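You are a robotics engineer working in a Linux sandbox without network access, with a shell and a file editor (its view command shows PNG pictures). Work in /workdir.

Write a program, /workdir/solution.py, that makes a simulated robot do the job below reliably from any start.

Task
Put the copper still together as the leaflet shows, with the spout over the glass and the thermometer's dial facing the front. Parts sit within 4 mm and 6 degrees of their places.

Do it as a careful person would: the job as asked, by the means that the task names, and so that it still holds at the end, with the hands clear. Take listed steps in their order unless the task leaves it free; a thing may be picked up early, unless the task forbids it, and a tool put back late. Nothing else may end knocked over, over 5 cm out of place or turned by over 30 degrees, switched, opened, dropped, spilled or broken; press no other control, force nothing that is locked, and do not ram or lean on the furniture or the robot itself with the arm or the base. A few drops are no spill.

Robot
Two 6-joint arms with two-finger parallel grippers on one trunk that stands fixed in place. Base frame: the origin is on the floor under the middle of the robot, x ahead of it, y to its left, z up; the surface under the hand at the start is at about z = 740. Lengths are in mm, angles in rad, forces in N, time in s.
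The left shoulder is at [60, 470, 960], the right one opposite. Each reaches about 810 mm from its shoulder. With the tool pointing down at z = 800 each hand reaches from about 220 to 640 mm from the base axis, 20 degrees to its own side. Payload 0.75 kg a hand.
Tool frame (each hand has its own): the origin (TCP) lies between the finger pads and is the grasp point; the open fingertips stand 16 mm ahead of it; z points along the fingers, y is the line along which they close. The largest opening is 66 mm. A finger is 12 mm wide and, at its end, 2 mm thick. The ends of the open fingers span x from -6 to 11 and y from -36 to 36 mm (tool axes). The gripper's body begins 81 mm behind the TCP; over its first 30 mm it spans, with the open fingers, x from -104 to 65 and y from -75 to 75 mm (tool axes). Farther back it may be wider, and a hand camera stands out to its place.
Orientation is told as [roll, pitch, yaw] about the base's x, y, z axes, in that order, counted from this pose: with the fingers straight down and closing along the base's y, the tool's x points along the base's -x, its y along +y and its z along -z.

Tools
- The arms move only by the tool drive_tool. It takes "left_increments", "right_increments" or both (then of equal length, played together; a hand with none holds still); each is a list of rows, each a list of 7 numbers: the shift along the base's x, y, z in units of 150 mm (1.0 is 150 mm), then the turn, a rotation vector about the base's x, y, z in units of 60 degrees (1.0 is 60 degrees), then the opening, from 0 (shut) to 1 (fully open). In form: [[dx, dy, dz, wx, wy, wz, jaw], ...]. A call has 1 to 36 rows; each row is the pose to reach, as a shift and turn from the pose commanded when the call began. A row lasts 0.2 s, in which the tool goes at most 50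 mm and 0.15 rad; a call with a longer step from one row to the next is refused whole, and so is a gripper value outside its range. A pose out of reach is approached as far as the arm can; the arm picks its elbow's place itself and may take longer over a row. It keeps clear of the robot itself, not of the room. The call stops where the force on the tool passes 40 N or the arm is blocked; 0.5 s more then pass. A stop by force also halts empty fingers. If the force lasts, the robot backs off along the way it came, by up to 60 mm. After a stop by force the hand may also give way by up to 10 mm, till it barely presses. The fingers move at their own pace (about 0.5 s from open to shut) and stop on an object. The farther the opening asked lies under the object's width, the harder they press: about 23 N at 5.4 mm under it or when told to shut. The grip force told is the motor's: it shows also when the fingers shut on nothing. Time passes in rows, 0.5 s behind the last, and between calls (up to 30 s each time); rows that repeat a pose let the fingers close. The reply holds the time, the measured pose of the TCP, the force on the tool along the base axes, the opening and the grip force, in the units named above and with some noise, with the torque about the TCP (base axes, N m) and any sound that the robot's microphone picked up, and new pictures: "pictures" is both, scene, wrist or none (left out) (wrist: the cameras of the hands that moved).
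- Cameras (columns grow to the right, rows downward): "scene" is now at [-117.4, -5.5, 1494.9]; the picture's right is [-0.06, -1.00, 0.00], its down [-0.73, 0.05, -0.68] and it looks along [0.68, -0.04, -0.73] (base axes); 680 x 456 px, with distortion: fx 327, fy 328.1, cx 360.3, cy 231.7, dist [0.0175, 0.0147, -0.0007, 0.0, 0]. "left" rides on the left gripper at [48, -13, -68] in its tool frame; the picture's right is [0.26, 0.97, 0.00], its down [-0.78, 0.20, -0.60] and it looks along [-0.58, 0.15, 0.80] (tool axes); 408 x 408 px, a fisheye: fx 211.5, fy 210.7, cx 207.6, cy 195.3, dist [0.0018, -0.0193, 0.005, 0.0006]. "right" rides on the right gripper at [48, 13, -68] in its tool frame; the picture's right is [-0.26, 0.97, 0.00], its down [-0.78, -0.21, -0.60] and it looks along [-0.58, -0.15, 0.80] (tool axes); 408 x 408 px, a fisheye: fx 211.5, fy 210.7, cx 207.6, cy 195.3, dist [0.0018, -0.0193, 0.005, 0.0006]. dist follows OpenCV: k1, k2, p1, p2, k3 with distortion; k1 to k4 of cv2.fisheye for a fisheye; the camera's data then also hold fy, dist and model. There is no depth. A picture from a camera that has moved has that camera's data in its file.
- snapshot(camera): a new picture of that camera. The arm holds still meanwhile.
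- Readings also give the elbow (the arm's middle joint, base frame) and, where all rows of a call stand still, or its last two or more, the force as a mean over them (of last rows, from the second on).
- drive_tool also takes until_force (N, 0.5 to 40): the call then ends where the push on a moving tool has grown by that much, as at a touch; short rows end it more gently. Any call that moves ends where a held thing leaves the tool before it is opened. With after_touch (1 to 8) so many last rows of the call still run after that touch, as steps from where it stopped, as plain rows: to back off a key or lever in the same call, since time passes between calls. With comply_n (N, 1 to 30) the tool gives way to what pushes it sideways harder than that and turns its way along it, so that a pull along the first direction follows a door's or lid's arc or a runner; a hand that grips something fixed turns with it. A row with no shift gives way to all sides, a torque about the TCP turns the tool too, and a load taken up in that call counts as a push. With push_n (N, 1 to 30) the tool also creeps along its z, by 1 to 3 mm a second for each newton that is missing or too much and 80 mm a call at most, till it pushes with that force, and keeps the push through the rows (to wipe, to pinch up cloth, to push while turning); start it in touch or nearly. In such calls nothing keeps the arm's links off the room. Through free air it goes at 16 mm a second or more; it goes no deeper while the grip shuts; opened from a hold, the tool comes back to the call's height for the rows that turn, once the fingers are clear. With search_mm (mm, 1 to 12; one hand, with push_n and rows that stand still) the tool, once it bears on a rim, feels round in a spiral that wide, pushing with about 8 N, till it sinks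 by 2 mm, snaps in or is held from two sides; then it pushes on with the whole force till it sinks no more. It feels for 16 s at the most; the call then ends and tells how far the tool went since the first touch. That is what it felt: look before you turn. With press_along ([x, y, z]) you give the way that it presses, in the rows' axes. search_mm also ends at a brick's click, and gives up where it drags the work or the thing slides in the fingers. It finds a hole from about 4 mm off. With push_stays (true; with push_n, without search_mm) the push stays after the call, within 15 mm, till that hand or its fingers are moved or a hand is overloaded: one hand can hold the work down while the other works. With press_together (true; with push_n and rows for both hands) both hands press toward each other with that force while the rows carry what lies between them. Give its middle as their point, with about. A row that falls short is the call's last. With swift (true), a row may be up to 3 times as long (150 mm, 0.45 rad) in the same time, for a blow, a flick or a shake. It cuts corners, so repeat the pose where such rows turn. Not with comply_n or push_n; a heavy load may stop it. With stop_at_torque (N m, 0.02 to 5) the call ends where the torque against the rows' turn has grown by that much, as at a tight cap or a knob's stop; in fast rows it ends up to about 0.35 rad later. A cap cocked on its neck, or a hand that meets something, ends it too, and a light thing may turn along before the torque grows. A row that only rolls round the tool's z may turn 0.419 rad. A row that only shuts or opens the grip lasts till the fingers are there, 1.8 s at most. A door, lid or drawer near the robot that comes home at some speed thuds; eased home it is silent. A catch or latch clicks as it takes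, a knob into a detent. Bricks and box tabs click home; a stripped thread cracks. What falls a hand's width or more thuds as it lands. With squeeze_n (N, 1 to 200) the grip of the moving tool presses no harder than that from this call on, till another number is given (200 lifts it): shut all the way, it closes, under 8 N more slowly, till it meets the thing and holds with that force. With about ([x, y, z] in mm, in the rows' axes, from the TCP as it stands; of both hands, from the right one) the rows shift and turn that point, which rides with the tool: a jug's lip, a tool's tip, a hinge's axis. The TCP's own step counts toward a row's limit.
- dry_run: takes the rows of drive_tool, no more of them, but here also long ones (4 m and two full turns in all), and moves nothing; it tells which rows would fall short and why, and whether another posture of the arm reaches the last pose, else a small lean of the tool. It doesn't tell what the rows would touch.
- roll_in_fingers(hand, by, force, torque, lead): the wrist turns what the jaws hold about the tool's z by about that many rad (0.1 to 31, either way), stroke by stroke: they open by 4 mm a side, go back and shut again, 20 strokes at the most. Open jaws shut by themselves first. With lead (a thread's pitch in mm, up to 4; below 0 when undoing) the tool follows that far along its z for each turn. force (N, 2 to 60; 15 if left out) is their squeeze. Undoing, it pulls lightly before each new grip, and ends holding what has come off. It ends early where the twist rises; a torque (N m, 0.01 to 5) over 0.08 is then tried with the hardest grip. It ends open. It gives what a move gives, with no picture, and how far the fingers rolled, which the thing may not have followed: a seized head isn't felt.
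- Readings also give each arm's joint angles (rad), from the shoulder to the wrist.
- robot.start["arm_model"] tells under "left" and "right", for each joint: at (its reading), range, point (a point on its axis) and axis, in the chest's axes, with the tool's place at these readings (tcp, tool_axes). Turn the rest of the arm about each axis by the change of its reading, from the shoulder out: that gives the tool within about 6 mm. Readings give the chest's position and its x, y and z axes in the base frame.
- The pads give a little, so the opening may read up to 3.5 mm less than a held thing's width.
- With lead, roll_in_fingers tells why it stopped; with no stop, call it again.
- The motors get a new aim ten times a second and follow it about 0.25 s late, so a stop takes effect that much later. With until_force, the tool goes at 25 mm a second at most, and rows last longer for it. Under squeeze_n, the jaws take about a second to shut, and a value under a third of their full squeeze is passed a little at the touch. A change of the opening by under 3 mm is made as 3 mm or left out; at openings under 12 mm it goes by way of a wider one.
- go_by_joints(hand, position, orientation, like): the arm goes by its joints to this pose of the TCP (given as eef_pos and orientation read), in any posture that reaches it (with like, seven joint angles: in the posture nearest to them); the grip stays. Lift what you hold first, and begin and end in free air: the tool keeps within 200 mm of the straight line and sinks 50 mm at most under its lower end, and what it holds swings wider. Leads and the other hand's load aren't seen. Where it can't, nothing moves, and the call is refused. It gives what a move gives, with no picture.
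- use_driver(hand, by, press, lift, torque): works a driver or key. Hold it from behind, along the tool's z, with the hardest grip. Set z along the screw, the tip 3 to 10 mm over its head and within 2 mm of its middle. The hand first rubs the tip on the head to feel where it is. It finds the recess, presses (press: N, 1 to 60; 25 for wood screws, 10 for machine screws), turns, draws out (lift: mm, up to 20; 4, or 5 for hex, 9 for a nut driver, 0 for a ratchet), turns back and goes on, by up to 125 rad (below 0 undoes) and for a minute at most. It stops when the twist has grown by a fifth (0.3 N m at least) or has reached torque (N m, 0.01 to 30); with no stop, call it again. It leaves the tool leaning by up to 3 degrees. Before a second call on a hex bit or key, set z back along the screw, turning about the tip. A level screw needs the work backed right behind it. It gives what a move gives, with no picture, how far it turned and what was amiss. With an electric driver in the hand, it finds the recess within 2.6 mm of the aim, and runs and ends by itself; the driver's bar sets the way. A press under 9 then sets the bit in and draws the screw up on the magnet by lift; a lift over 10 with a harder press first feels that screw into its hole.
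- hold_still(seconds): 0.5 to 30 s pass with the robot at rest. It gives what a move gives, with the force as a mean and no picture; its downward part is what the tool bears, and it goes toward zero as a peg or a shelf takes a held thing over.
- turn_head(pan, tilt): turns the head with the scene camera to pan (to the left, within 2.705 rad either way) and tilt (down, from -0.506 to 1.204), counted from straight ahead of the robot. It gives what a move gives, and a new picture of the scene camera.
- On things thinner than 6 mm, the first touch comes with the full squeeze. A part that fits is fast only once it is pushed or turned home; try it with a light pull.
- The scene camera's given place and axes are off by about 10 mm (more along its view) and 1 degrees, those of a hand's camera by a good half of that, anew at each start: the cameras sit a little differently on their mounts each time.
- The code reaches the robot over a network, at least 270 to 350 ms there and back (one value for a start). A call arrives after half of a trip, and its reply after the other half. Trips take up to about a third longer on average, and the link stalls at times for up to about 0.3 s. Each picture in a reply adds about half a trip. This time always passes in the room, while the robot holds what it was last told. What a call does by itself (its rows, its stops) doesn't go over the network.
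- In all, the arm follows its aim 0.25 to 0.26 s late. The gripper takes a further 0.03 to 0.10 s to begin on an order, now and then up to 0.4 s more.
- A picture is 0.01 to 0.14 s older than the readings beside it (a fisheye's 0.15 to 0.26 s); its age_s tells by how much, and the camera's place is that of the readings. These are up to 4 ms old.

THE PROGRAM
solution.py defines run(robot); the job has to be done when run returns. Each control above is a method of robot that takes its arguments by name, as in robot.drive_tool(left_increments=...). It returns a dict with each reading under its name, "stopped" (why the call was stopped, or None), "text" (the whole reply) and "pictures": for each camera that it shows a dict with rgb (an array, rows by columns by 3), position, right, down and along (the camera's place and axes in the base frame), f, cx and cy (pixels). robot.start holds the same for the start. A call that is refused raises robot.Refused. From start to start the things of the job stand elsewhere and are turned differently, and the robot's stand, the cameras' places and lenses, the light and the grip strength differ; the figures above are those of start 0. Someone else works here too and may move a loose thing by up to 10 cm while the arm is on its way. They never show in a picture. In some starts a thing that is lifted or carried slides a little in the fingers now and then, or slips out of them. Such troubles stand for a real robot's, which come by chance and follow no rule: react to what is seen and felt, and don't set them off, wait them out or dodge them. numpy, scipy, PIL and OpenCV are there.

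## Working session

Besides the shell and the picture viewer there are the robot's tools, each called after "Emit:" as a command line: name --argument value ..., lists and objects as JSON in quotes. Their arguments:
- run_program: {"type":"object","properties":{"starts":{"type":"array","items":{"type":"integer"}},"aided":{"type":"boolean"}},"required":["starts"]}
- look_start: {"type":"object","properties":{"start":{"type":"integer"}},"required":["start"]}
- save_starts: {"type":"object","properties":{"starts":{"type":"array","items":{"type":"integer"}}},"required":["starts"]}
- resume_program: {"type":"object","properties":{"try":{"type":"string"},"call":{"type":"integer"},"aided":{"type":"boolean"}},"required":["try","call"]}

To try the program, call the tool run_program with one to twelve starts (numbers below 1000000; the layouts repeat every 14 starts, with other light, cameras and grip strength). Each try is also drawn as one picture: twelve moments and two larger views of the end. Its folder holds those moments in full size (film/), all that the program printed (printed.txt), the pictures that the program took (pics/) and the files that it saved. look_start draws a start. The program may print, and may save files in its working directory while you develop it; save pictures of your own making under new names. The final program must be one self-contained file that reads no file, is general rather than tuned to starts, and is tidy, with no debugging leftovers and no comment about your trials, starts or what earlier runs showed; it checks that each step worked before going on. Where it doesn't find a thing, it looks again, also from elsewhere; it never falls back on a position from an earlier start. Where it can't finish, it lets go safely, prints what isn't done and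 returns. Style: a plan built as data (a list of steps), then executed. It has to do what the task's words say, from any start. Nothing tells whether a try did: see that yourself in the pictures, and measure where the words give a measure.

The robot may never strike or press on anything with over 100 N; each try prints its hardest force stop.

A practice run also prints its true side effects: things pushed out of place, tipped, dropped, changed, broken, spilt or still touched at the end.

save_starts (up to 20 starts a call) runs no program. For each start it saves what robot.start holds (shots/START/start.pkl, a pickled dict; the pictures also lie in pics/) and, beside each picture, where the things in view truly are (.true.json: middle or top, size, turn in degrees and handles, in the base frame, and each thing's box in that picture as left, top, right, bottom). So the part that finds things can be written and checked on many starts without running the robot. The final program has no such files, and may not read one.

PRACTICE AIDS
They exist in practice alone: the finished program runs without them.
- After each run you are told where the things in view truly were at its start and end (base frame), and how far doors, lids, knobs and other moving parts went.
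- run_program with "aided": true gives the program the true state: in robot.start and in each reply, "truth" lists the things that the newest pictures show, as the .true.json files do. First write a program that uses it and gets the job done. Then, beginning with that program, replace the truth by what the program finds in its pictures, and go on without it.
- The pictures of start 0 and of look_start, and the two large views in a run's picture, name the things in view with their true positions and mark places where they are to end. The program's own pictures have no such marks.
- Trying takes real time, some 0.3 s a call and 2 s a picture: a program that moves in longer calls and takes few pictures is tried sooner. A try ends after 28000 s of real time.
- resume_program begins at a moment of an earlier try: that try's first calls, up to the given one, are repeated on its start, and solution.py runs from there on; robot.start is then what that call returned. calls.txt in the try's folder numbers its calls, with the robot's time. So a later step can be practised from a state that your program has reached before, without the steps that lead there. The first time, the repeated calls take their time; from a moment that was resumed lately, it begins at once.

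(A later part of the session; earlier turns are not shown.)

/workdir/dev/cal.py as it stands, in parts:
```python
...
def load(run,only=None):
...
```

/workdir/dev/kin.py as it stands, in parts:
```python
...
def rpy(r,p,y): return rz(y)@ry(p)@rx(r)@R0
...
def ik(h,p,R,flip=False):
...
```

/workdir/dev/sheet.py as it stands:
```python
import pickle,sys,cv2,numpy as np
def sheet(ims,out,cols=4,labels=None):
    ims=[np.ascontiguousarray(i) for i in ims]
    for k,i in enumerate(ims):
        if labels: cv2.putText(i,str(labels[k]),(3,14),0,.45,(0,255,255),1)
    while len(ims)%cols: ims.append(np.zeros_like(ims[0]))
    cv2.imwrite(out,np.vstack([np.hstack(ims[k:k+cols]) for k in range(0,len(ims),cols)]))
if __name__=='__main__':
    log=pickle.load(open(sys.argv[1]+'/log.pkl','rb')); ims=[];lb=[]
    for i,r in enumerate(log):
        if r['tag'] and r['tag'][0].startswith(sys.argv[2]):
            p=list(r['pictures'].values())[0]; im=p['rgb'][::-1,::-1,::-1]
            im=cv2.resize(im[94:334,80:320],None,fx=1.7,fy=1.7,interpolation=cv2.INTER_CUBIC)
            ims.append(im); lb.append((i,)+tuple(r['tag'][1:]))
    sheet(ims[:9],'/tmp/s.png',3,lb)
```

```bash
cd /workdir/dev; python3 - <<'E'
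from kin import *
import pickle,cv2
from sheet import sheet
np.set_printoptions(precision=1,suppress=True,linewidth=200)
log=pickle.load(open('../runs/006_start0/log.pkl','rb'))
h='right'; first=None
for r in log[3:52]:
    q=ik(h,r[h+'_eef_pos'],rpy(*r[h+'_orientation'])); qc=ik(h,*r['cmd'][h])
    if first is None: first=(q,qc)
    print(r['tag'],r['clock'],((qc-first[1])*1000)[:1],(q-first[0])*1000,(q-qc)*1000,r[h+'_contact_force'])
ims=[cv2.resize(np.clip((list(r['pictures'].values())[0]['rgb'][::-1,::-1,::-1]/255.)**.6*255,0,255).astype(np.uint8),(500,500)) for r in log if r['tag'] and r['tag'][0]=='grip' and 'scene' not in r['pictures']]
sheet(ims,'/tmp/s1.png',2)
E
```

```text
('clear',) 6.3 [0.] [0. 0. 0. 0. 0. 0.] [-4.9 -4.   1.4 13.   9.2 -8.2] [-3.3, 1.2, -5.1]
None 12.0 [936.2] [ 931.7  601.5 -236.1   35.9 -882.5  117.6] [ -9.4  -5.8   6.2  24.8  12.2 -27.8] [-5.4, -5.9, -0.7]
('ramp', np.int64(1)) 13.0 [939.2] [ 934.4  603.4 -237.6   37.5 -888.8  118.7] [ -9.7  -6.9   1.7  23.4   2.8 -29.7] [1.8, 0.7, 2.7]
('ramp', np.int64(2)) 14.1 [942.2] [ 935.1  604.4 -236.6   50.7 -885.3  113.9] [-12.   -8.8  -0.2  33.6   3.4 -37.5] [-1.2, -1.9, 0.5]
('ramp', np.int64(3)) 15.1 [945.2] [ 939.5  609.4 -236.1   48.4 -881.2  123. ] [-10.6  -6.8  -2.7  28.3   4.5 -31.4] [-1.3, -0.9, 1.7]
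('ramp', np.int64(4)) 16.1 [948.2] [ 943.5  608.9 -226.3   50.8 -883.5  125.4] [ -9.6 -10.3   4.   27.7  -0.8 -32. ] [0.9, 0.2, 2.7]
('ramp', np.int64(5)) 17.1 [951.2] [ 944.7  613.6 -226.    56.5 -874.4  126.2] [-11.4  -8.7   1.4  30.4   5.3 -34.2] [-3.2, -2.6, 1.7]
('ramp', np.int64(6)) 18.2 [954.2] [ 949.9  613.6 -217.4   57.2 -881.3  132.6] [ -9.2 -11.6   7.   28.1  -4.6 -30.9] [-1.0, -1.9, 1.6]
('ramp', np.int64(7)) 19.3 [957.2] [ 952.1  616.5 -217.3   65.2 -875.3  135.2] [-10.  -11.7   4.   33.1  -1.6 -31.2] [0.5, -0.1, 1.8]
('ramp', np.int64(8)) 20.3 [960.2] [ 956.6  616.9 -209.8   60.9 -874.7  144.2] [ -8.5 -14.4   8.6  25.8  -4.  -25.2] [1.6, -0.6, 2.9]
('ramp', np.int64(7)) 21.3 [957.2] [ 956.7  616.5 -208.    60.8 -873.1  144.5] [ -5.4 -11.7  13.3  28.7   0.6 -21.9] [-2.3, -1.5, 1.1]
('ramp', np.int64(6)) 22.3 [954.2] [ 955.5  616.  -212.2   57.4 -871.2  141.4] [ -3.7  -9.2  12.1  28.3   5.5 -22. ] [-3.6, -3.9, 0.5]
('ramp', np.int64(5)) 23.4 [951.2] [ 950.8  616.5 -213.4   59.  -874.1  134.1] [ -5.3  -5.8  13.9  32.9   5.6 -26.3] [-2.8, -2.9, 0.3]
('ramp', np.int64(4)) 24.4 [948.2] [ 949.4  617.2 -215.3   55.5 -877.   131.7] [ -3.7  -2.   15.1  32.4   5.7 -25.7] [-4.2, -2.9, -1.1]
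('ramp', np.int64(3)) 25.4 [945.2] [ 946.1  617.3 -220.5   50.2 -883.8  129.8] [ -4.1   1.1  12.9  30.1   1.9 -24.6] [-0.7, -0.3, -0.5]
('ramp', np.int64(2)) 26.4 [942.2] [ 940.9  617.2 -223.3   50.6 -883.6  121.4] [ -6.2   3.9  13.1  33.5   5.1 -30. ] [-3.5, -3.6, -1.5]
('ramp', np.int64(1)) 27.4 [939.2] [ 939.8  616.2 -222.4   46.6 -889.6  118.8] [ -4.3   6.   17.   32.5   2.1 -29.6] [-1.8, -1.4, -0.5]
('ramp', np.int64(0)) 28.5 [936.2] [ 937.3  616.4 -231.8   41.9 -888.5  117.6] [ -3.8   9.2  10.6  30.8   6.2 -27.8] [-3.6, -2.1, -3.4]
('ramp', np.int64(-1)) 29.5 [933.2] [ 934.2  615.7 -235.4   36.7 -887.4  115.3] [ -4.   11.5  10.   28.6  10.3 -27.1] [-3.3, -1.3, -1.6]
('ramp', np.int64(-2)) 30.5 [930.2] [ 929.1  615.2 -236.8   40.4 -893.2  105.5] [ -6.1  13.9  11.6  35.3   7.5 -34. ] [-0.1, 1.2, -1.1]
('ramp', np.int64(-3)) 31.5 [927.2] [ 927.1  615.  -239.4   37.3 -897.6  101.8] [ -5.   16.8  11.9  35.2   6.1 -34.7] [0.1, 0.5, -1.4]
('ramp', np.int64(-4)) 32.5 [924.2] [ 924.7  614.8 -242.2   26.9 -900.2  106.6] [ -4.4  19.5  12.2  27.8   6.5 -26.8] [-0.2, 0.1, -2.0]
('ramp', np.int64(-5)) 33.6 [921.2] [ 921.5  614.9 -244.1   29.4 -905.3   99.5] [ -4.6  22.6  13.2  33.3   4.4 -30.9] [0.5, 1.1, -3.1]
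('ramp', np.int64(-6)) 34.6 [918.2] [ 918.3  614.3 -250.2   27.  -903.8   96.1] [ -4.8  25.1  10.1  33.9   8.9 -31.3] [-0.5, -0.8, -4.0]
('ramp', np.int64(-7)) 35.6 [915.2] [ 912.7  613.5 -250.7   30.5 -907.4   87.1] [ -7.4  27.3  12.6  40.4   8.3 -37.3] [-0.2, 0.2, -3.6]
('ramp', np.int64(-8)) 36.6 [912.2] [ 911.7  613.3 -254.4   25.6 -910.9   87.6] [ -5.5  30.1  11.9  38.5   7.8 -33.8] [1.5, 1.3, -2.4]
('ramp', np.int64(-7)) 37.7 [915.2] [ 910.5  612.5 -255.6   25.2 -911.    86.9] [ -9.6  26.3   7.7  35.1   4.7 -37.5] [2.4, 2.2, -1.2]
('ramp', np.int64(-6)) 38.7 [918.2] [ 910.1  611.9 -255.    31.1 -912.5   83.1] [-13.   22.6   5.4  38.    0.2 -44.3] [3.7, 3.1, -2.0]
('ramp', np.int64(-5)) 39.7 [921.2] [ 915.1  611.6 -255.4   29.5 -907.9   90.2] [-11.   19.4   2.   33.4   1.8 -40.2] [3.7, 3.4, -0.3]
('ramp', np.int64(-4)) 40.7 [924.2] [ 917.4  611.1 -251.2   28.9 -908.6   94.2] [-11.8  15.9   3.1  29.8  -1.9 -39.2] [5.2, 4.2, 0.7]
('ramp', np.int64(-3)) 41.9 [927.2] [ 920.8  610.7 -246.8   38.  -904.9   96.1] [-11.3  12.5   4.6  35.9  -1.2 -40.4] [2.4, 2.7, -0.8]
('ramp', np.int64(-2)) 42.9 [930.2] [ 925.7  610.9 -246.5   32.1 -894.7  105.6] [ -9.4   9.7   1.8  27.    6.  -33.8] [1.2, 2.2, 0.5]
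('ramp', np.int64(-1)) 44.1 [933.2] [ 927.4  611.1 -240.7   41.4 -893.2  107.8] [-10.7   6.9   4.6  33.3   4.5 -34.6] [0.4, 0.2, -0.1]
('ramp', np.int64(0)) 45.1 [936.2] [ 931.5  610.8 -240.6   40.6 -886.1  112.1] [ -9.6   3.6   1.8  29.5   8.6 -33.3] [0.4, -1.3, -0.1]
('rand', 0) 46.1 [938.7] [ 935.8  610.9 -230.8   35.7 -893.4  127. ] [ -7.8   6.3  -1.3  22.5  12.  -25.6] [3.7, 2.7, 1.3]
('rand', 1) 47.4 [962.3] [ 959.3  613.6 -239.    12.4 -903.9  125.7] [ -7.9 -12.6  17.5  26.6   3.3 -20.5] [-5.2, -6.0, 0.6]
('rand', 2) 49.0 [889.7] [ 890.5  610.6 -251.9   26.1 -902.4  110.1] [ -4.1   7.8  15.3  29.7   3.2 -29. ] [-2.1, -1.8, -2.1]
('rand', 3) 50.2 [944.4] [ 939.   614.5 -243.1   60.7 -901.   120.6] [-10.3 -13.6   1.9  22.3   7.  -31.8] [1.3, 0.7, 2.0]
('rand', 4) 51.4 [954.3] [ 948.   614.8 -243.    24.6 -901.5  119.9] [-11.2   5.7  14.2  31.9   2.3 -29.9] [-3.0, -4.2, -2.1]
('rand', 5) 52.9 [916.] [ 917.5  614.3 -243.6   50.6 -886.5  124.7] [ -3.4  11.3   1.9  28.7   3.9 -27.8] [1.3, 1.0, 0.5]
('rand', 6) 54.0 [923.1] [ 920.3  613.9 -225.8   58.6 -914.3  154.7] [ -7.8   9.3   0.9  17.7   5.6 -21. ] [3.3, 4.1, 0.6]
('rand', 7) 55.2 [963.1] [ 958.7  614.8 -222.8   32.2 -869.1  158.2] [ -9.3  -8.   14.3  27.4  -3.6 -26.4] [-3.9, -3.0, -1.0]
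('rand', 8) 56.6 [972.2] [ 968.4  622.3 -222.6   19.5 -888.5  133. ] [ -8.8 -11.2  12.6  32.6   6.3 -25.5] [-4.1, -4.1, 0.4]
('rand', 9) 57.7 [910.4] [ 916.6  621.4 -225.6   46.3 -908.5  110.4] [  1.2   6.3   8.2  21.3   9.8 -21.8] [-2.5, -2.4, -0.5]
('rand', 10) 58.9 [927.5] [ 922.1  614.1 -207.6   33.8 -887.6  107.1] [-10.3  30.3  -0.1  32.6   0.5 -33.2] [5.9, 4.8, -1.3]
('rand', 11) 60.3 [967.9] [ 963.7  621.3 -213.4    1.1 -889.8  125.4] [ -9.1 -12.3  16.3  34.1   3.9 -33.7] [-5.5, -6.0, -1.1]
('hold',) 63.1 [967.9] [ 963.9  622.3 -216.7    1.  -887.5  125.7] [ -8.9 -11.3  13.   34.    6.2 -33.4] [-4.0, -4.5, -0.3]
('hold',) 68.9 [967.9] [ 965.1  624.8 -221.3    0.9 -886.3  126. ] [ -7.7  -8.8   8.4  33.9   7.3 -33.1] [-1.9, -2.3, -0.2]
None 73.4 [241.9] [ 235.3  373.   236.3    4.1 -599.3  220.8] [-11.4  10.5   5.3  17.1   0.7 -29.2] [5.6, 0.6, -1.2]
```

View /tmp/s1.png

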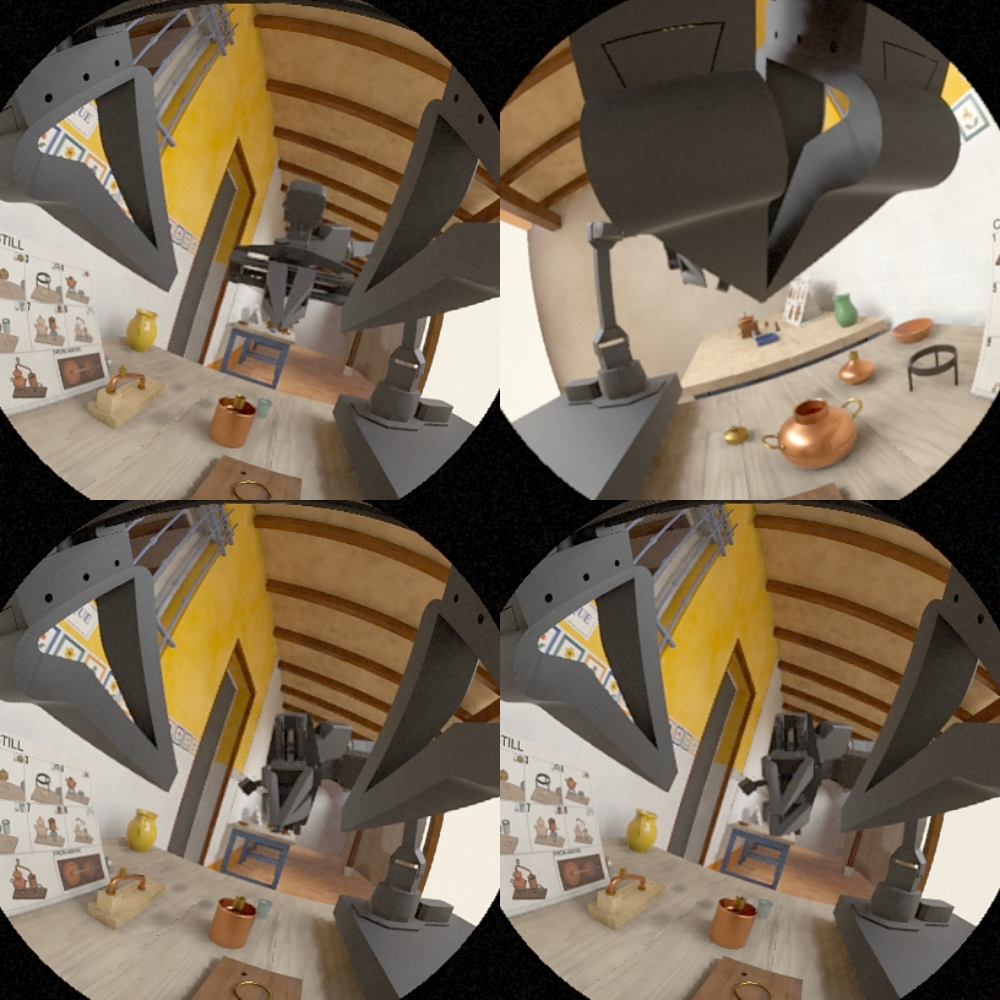

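```bash
cd /workdir; ls; wc -l dev/*.py; cat dev/a_geo.py
```

```text
dev
pics
runs
shots
solution.py
start0
   89 dev/a_geo.py
  173 dev/b_mesh.py
  128 dev/c_pic.py
  133 dev/cal.py
   31 dev/kin.py
    3 dev/lib.py
   81 dev/par.py
   15 dev/sheet.py
    9 dev/sheet2.py
    9 dev/t1.py
   11 dev/t2.py
   15 dev/t3.py
   30 dev/t4.py
   19 dev/t5.py
   17 dev/unfish.py
   13 dev/x1.py
   84 dev/xl.py
   36 dev/xlib.py
  896 total
import itertools

import cv2
import numpy as np
from scipy.interpolate import CubicSpline
from scipy.spatial import ConvexHull
from scipy.spatial.transform import Rotation

DEG = np.pi / 180
UP = np.array([0.0, 0.0, 1.0])
TABLE_Z = 740.0
HANDS = ("left", "right")


# ---------------------------------------------------------------- rigid motions


def unit(v):
    v = np.asarray(v, float)
    return v / (np.linalg.norm(v, axis=-1, keepdims=True) + 1e-12)


def rot_x(a):
    c, s = np.cos(a), np.sin(a)
    return np.array([[1, 0, 0], [0, c, -s], [0, s, c]])


def rot_y(a):
    c, s = np.cos(a), np.sin(a)
    return np.array([[c, 0, s], [0, 1, 0], [-s, 0, c]])


def rot_z(a):
    c, s = np.cos(a), np.sin(a)
    return np.array([[c, -s, 0], [s, c, 0], [0, 0, 1]])


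def rot_exp(w):
    return cv2.Rodrigues(np.array(w, float))[0]


def rot_log(rot):
    return Rotation.from_matrix(rot).as_rotvec()


def pose(pos=(0, 0, 0), rot=np.eye(3)):
    t = np.eye(4)
    t[:3, :3], t[:3, 3] = rot, pos
    return t


def inverse(t):
    return pose(-t[:3, 3] @ t[:3, :3], t[:3, :3].T)


def carry(t, points):
    return np.asarray(points, float) @ t[:3, :3].T + t[:3, 3]


def twist(d):
    return pose(d[:3], rot_exp(d[3:]))


def untwist(t):
    return np.r_[t[:3, 3], rot_log(t[:3, :3])]


def shifted(t, by):
    return pose(by) @ t


def heading(t):
    return np.arctan2(t[1, 0], t[0, 0])


def wrap(a, period=2 * np.pi):
    return (a + period / 2) % period - period / 2


def gap(a, b):
    """Distance and angle between two poses."""
    cos = (np.sum(a[:3, :3] * b[:3, :3]) - 1) / 2
    return np.linalg.norm(a[:3, 3] - b[:3, 3]), np.arccos(np.clip(cos, -1, 1))


def blend(a, b, share):
    turn = rot_exp(share * rot_log(b[:3, :3] @ a[:3, :3].T))
    return pose(a[:3, 3] + share * (b[:3, 3] - a[:3, 3]), turn @ a[:3, :3])
```

```bash
cd /workdir; cat dev/b_mesh.py dev/c_pic.py
```

```text
# ---------------------------------------------------------------- surface models

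# Typical colour of each material where the table shows as its own entry.
COLOURS = {
    "table": (150, 135, 115), "copper": (175, 95, 50), "hollow": (60, 18, 8),
    "brass": (160, 115, 35), "iron": (42, 40, 38), "pit": (18, 14, 10),
    "walnut": (95, 58, 38), "pine": (170, 130, 75), "steel": (135, 125, 118),
    "dial": (215, 205, 190), "glass": (105, 120, 100), "cobalt": (45, 60, 110),
    "finger": (45, 43, 41),
}
MATERIAL = {name: k for k, name in enumerate(COLOURS)}


class Piece:
    """A solid: fine grid for its smooth outline, crease samples, coarse triangles for rays."""

    def __init__(self):
        self.points, self.normals = np.zeros((0, 3)), np.zeros((0, 3))
        self.links = np.zeros((0, 2), int)
        self.creases = np.zeros((0, 3, 3))  # point, tangent, outward direction
        self.faces, self.paint = np.zeros((0, 3, 3)), np.zeros(0, int)

    def add_grid(self, points, normals):
        index = len(self.points) + np.arange(points[..., 0].size).reshape(points.shape[:2])
        around = np.c_[index.ravel(), np.roll(index, 1, 1).ravel()]
        self.links = np.r_[self.links, around, np.c_[index[:-1].ravel(), index[1:].ravel()]]
        self.points = np.r_[self.points, points.reshape(-1, 3)]
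        self.normals = np.r_[self.normals, normals.reshape(-1, 3)]

    def add_faces(self, faces, material):
        self.faces = np.r_[self.faces, faces]
        self.paint = np.r_[self.paint, np.full(len(faces), MATERIAL[material])]

    def add_skin(self, grid, material):
        on = np.roll(grid, -1, 1)
        for corners in ((grid[:-1], on[:-1], on[1:]), (grid[:-1], on[1:], grid[1:])):
            self.add_faces(np.stack(corners, 2).reshape(-1, 3, 3), material)

    def add_crease(self, points, tangents, outward):
        self.creases = np.r_[self.creases, np.stack(np.broadcast_arrays(points, tangents, outward), 1)]

    def at(self, t):
        self.points, self.faces = carry(t, self.points), carry(t, self.faces)
        self.normals, self.creases = self.normals @ t[:3, :3].T, self.creases @ t[:3, :3].T
        self.creases[:, 0] += t[:3, 3]
        return self


def resample(points, step):
    """Points and unit tangents along the smooth curve through the given points."""
    points = np.array(points, float)
    along = np.r_[0, np.cumsum(np.linalg.norm(np.diff(points, axis=0), axis=1))]
    curve = CubicSpline(along, points)
    at = np.linspace(0, along[-1], int(along[-1] / step + 0.37) + 2)
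    return curve(at), unit(curve(at, 1))


def revolve(profile, count):
    a = np.arange(count) * 2 * np.pi / count
    r, z = profile[:, :1], profile[:, 1:]
    return np.stack(np.broadcast_arrays(r * np.cos(a), r * np.sin(a), z), -1)


def lathe(*runs):
    """Solid turned about z. Each run is a material and (r, z) points, going on from the last run."""
    piece, last, last_normal = Piece(), [], None
    reach = max(r for run in runs for r, _ in run[1:])
    sides = 12 if reach < 5.2 else 20 if reach < 15.2 else 32
    for material, *points in runs:
        points = last + points
        line, tangent = resample(points, 2.0)
        normal = np.c_[tangent[:, 1], -tangent[:, 0]]
        if np.ptp(line[:, 1]) > 0:
            piece.add_grid(revolve(line, 3 * sides), revolve(normal, 3 * sides))
        if last:
            count = int(3 * line[0, 0] + 12.37)
            outward = revolve(unit(normal[:1] + last_normal), count)[0]
            spokes = revolve(np.array([[1.0, 0.0]]), count)[0]
            piece.add_crease(revolve(line[:1], count)[0], np.cross(UP, spokes), outward)
        coarse = resample(points, 6.0)[0] if len(points) > 2 else np.array(points, float)
        piece.add_skin(revolve(coarse, sides), material)
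        last, last_normal = points[-1:], normal[-1]
    return piece


def tube(material, radius, path, side=(0, 1, 0)):
    """Round bar along a flat curve whose plane is square to `side`."""
    piece = Piece()
    for step, count in ((1.5, 24), (5.0, 10)):
        line, tangent = resample(path, step)
        a = (np.arange(count) * 2 * np.pi / count)[:, None]
        normal = np.cos(a) * unit(side) + np.sin(a) * np.cross(tangent, unit(side))[:, None]
        if count > 10:
            piece.add_grid(line[:, None] + radius * normal, normal)
        else:
            piece.add_skin(line[:, None] + radius * normal, material)
    return piece


def hoop(material, radius, thickness, centre):
    path = revolve(np.array([[radius, 0.0]]), 16)[0] + centre
    return tube(material, thickness / 2, np.r_[path, path[:1]], UP)


def block(material, corners):
    """Convex solid with the given corners."""
    piece, hull = Piece(), ConvexHull(corners)
    faces, normals = hull.points[hull.simplices], hull.equations[:, :3]
    flipped = np.sum(np.cross(faces[:, 1] - faces[:, 0], faces[:, 2] - faces[:, 0]) * normals, 1) < 0
    piece.add_faces(np.where(flipped[:, None, None], faces[:, ::-1], faces), material)
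    edges = {tuple(sorted(np.delete(hull.simplices[f], k))): normals[f] + normals[g]
             for f, others in enumerate(hull.neighbors) for k, g in enumerate(others)
             if normals[f] @ normals[g] < 0.95}
    for ends in sorted(edges):
        a, b = hull.points[list(ends)]
        share = np.linspace(0, 1, int(np.linalg.norm(b - a) / 1.5 + 3.37))[1:-1, None]
        piece.add_crease(a + share * (b - a), unit(b - a), unit(edges[ends]))
    return piece


def box(material, *spans):
    return block(material, list(itertools.product(*spans)))


class Shape:
    """Pieces that move together; finds their outline and what rays hit."""

    def __init__(self, *pieces):
        starts = np.cumsum([0] + [len(p.points) for p in pieces])
        self.links = np.concatenate([p.links + s for p, s in zip(pieces, starts)])
        self.points, self.normals, self.creases, self.faces, self.paint = (
            np.concatenate([getattr(p, key) for p in pieces])
            for key in ("points", "normals", "creases", "faces", "paint"))
        corners = self.faces.reshape(-1, 3)
        self.centre = (corners.min(0) + corners.max(0)) / 2
        self.radius = np.linalg.norm(corners - self.centre, axis=1).max()

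    def outline(self, eye):
        """Points that may show as edges from `eye`, their directions across the edge, and outward."""
        facing = np.sum((eye - self.points) * self.normals, 1)
        a, b = self.links[(facing[self.links] > 0).sum(1) == 1].T
        share = (facing[a] / (facing[a] - facing[b]))[:, None]
        points = self.points[a] + share * (self.points[b] - self.points[a])
        normals = unit(self.normals[a] + share * (self.normals[b] - self.normals[a]))
        crease, tangent, outward = self.creases.transpose(1, 0, 2)
        across = unit(np.cross(tangent, crease - eye))
        across *= np.sign(np.sum(across * outward, 1, keepdims=True) + 1e-9)
        self.trace = (a, b, share)  # DEV
        return np.r_[points, crease], np.r_[normals, across], np.r_[normals, outward]

    def cast(self, eye, rays):
        """Distance to the first hit of each unit ray from `eye`, and the material there."""
        depth, paint = np.full(len(rays), np.inf), np.zeros(len(rays), int)
        to_centre = self.centre - eye
        slack = to_centre @ to_centre - self.radius ** 2
        near = np.flatnonzero(rays @ to_centre > (np.sqrt(slack) if slack > 0 else -np.inf))
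        if not len(near):
            return depth, paint
        a, b, c = (self.faces - eye).transpose(1, 0, 2)
        walls = np.stack([np.cross(b, a), np.cross(c, b), np.cross(a, c)])
        volume = np.sum(walls[0] * c, 1)
        front = np.flatnonzero(volume > 1e-6)
        sides = walls[:, front].transpose(0, 2, 1).astype(np.float32)
        for rows in np.array_split(near, len(near) // 256 + 1):
            batch = rays[rows].astype(np.float32)
            ray, face = np.nonzero((batch @ sides[0] >= 0) & (batch @ sides[1] >= 0) & (batch @ sides[2] >= 0))
            ray, face = rows[ray], front[face]
            reach = volume[face] / (np.sum(walls[:, face].sum(0) * rays[ray], 1) + 1e-12)
            order = np.argsort(-reach)
            depth[ray[order]], paint[ray[order]] = reach[order], self.paint[face[order]]
        return depth, paint


# ---------------------------------------------------------------- pictures

TONE_SPREAD = np.array([0.45, 0.09, 0.16])


def tone(rgb):
    """Brightness and two hue measures, scaled by how much they vary on one material."""
    r, g, b = np.moveaxis(np.log(np.maximum(rgb, 0) + 14.0), -1, 0)
    return np.stack([(r + g) / 2, r - g, g - b], -1) / TONE_SPREAD


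TONES = tone(np.array(list(COLOURS.values()), float))


class Picture:
    def __init__(self, data):
        self.rgb = np.asarray(data["rgb"], np.float32)
        self.focal = np.array([data["f"], data.get("fy", data["f"])])
        self.middle = np.array([data["cx"], data["cy"]])
        self.dist, self.fisheye = np.array(data["dist"], float), data["model"] == "fisheye"
        axes = np.c_[data["right"], data["down"], data["along"]]
        self.told = pose(data["position"], Rotation.from_matrix(axes).as_matrix())

    def project(self, points):
        """Pixels of points given in the camera's frame."""
        xy, z, k = points[..., :2], points[..., 2:], self.dist
        if self.fisheye:
            r = np.linalg.norm(xy, axis=-1, keepdims=True) + 1e-9
            a = np.arctan2(r, z)
            return self.middle + self.focal * xy / r * a * np.polyval([*k[::-1], 1], np.minimum(a * a, 2))
        xy = xy / np.maximum(z, 1.0)
        r2 = np.sum(xy * xy, -1, keepdims=True)
        skew = 2 * xy * (xy @ k[[3, 2]])[..., None] + r2 * k[[3, 2]]
        return self.middle + self.focal * (xy * np.polyval([k[4], k[1], k[0], 1], r2) + skew)

    def inside(self, pixels, margin=3):
        size = np.array(self.rgb.shape[1::-1])
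        ok = np.all((pixels > margin) & (pixels < size - 1 - margin), -1)
        if self.fisheye:
            ok &= np.linalg.norm((pixels - self.middle) / self.focal, axis=-1) < 1.03 - margin / self.focal[0]
        return ok

    def sample(self, pixels, image=None):
        flat = pixels.reshape(-1, 2).astype(np.float32)
        grid = np.resize(flat, (len(flat) // 1024 + 1, 1024, 2))
        image = self.rgb if image is None else image
        found = cv2.remap(image, grid, None, cv2.INTER_LINEAR, borderMode=cv2.BORDER_REPLICATE)
        return found.reshape(grid[..., 0].size, -1)[:len(flat)].reshape(*pixels.shape[:-1], -1)


def cast_all(bodies, eye, rays):
    """First hits among the posed shapes; the background counts as table."""
    depth, paint = np.full(len(rays), np.inf), np.zeros(len(rays), int)
    for shape, place in bodies:
        reach, hit = shape.cast(carry(inverse(place), eye), rays @ place[:3, :3])
        nearer = reach < depth
        depth[nearer], paint[nearer] = reach[nearer], hit[nearer]
    return depth, paint


class Edges:
    """The edges that one posed shape should show in a picture."""

    def __init__(self, picture, camera, shape, place, bodies, most=260):
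        eye, view = camera[:3, 3], inverse(camera)
        points, across, outward = shape.outline(carry(inverse(place), eye))
        points, across, outward = carry(place, points), across @ place[:3, :3].T, outward @ place[:3, :3].T
        pixels = picture.project(carry(view, points))
        keep = np.flatnonzero(picture.inside(pixels, 5) & (points[:, 2] > TABLE_Z - 30))
        cells = np.c_[pixels[keep] / 2, across[keep] * 1.2, np.linalg.norm(points[keep] - eye, axis=1) / 6]
        keep = keep[np.sort(np.unique(np.round(cells), axis=0, return_index=True)[1])]
        keep = keep[np.linspace(0, len(keep) - 1, min(len(keep), 3 * most)).astype(int)]
        probes = points[keep] + 0.8 * np.stack([outward[keep], -across[keep], across[keep]]) - eye
        depth, paint = (a.reshape(3, -1) for a in cast_all(bodies, eye, unit(probes.reshape(-1, 3))))
        contrast = TONES[paint[1]] - TONES[paint[2]]
        reach = np.linalg.norm(probes[0], axis=1)
        shown = (depth[0] > reach - 1.5) & (depth[2] > reach - 12) & (np.linalg.norm(contrast, axis=1) > 0.2)
        shown = np.flatnonzero(shown)
        shown = shown[np.linspace(0, len(shown) - 1, min(len(shown), most)).astype(int)]
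        keep, self.contrast, self.paint = keep[shown], contrast[shown], paint[1:, shown]
        self.keep, self.trace = keep, shape.trace  # DEV
        self.points, self.pixels = points[keep], pixels[keep]
        along = picture.project(carry(view, self.points + np.cross(across[keep], unit(self.points - eye)) * 0.1))
        step = (picture.project(carry(view, self.points + across[keep] * 0.1)) - self.pixels) / 0.1
        normal = unit((along - self.pixels) @ [[0, 1], [-1, 0]])
        scale = np.sum(normal * step, 1, keepdims=True)
        self.normal = normal * np.sign(scale)
        self.pull = across[keep] * np.abs(scale)  # pixels across the edge for each mm that it shifts

    def __len__(self):
        return len(self.points)

    def search(self, picture, reach):
        """Finds colour steps of the expected kind across each edge: offsets (px) and strengths (0 to 1)."""
        steps = np.arange(-reach - 2, reach + 2.1, 0.5)
        line = self.pixels[:, None] + steps[:, None] * self.normal[:, None]
        aside = (self.normal @ [[0, 1], [-1, 0]])[:, None]
        colour = sum(picture.sample(line + k * aside) for k in (-1, 0, 1)) / 3
        rise = colour[:, 3:-3] * 0
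        for k in (1, 2):
            rise += colour[:, 3 + k:colour.shape[1] - 3 + k] - colour[:, 3 - k:-3 - k]
        slope = np.sqrt(rise.mean(-1) ** 2 + 6 * rise.var(-1))
        tones = tone(colour)
        change = tones[:, :-8] - tones[:, 8:]
        size = np.linalg.norm(self.contrast, axis=1, keepdims=True)
        match = np.einsum("nkc,nc->nk", change, self.contrast / size)
        unsigned = np.linalg.norm(change, axis=-1)
        match = np.where(size > 1, np.maximum(match, 0) ** 1.5 / np.sqrt(unsigned + 1e-6), 0.7 * unsigned)
        strength = np.minimum(match / np.clip(0.45 * size, 0.6, 2.0), 1) ** 2
        before, here, after = slope[:, :-2], slope[:, 1:-1], slope[:, 2:]
        strength *= (here > before) & (here >= after) & picture.inside(line[:, 4:-4])
        strength *= np.minimum(here / 25, 1)
        offset = steps[4:-4] + 0.25 * (after - before) / np.maximum(2 * here - before - after, 1e-6)
        best = np.argsort(-strength, axis=1)[:, :reach // 2 + 2]
        self.offsets = np.take_along_axis(np.clip(offset, -99, 99), best, 1)
        self.strengths = np.take_along_axis(strength, best, 1)

    def support(self, shift, width):
        """How well each edge is borne out if it lies `shift` px from where it was expected."""
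        return np.max(self.strengths * np.exp(-0.5 * ((self.offsets - shift[..., None]) / width) ** 2), -1)

    def pair(self, shift, width):
        """The offset that each edge most likely has, and the trust in it."""
        odds = self.strengths * np.exp(-0.5 * ((self.offsets - shift[:, None]) / width) ** 2)
        total = odds.sum(1)
        return np.sum(odds * self.offsets, 1) / (total + 1e-12), total / (total + 0.2)
```

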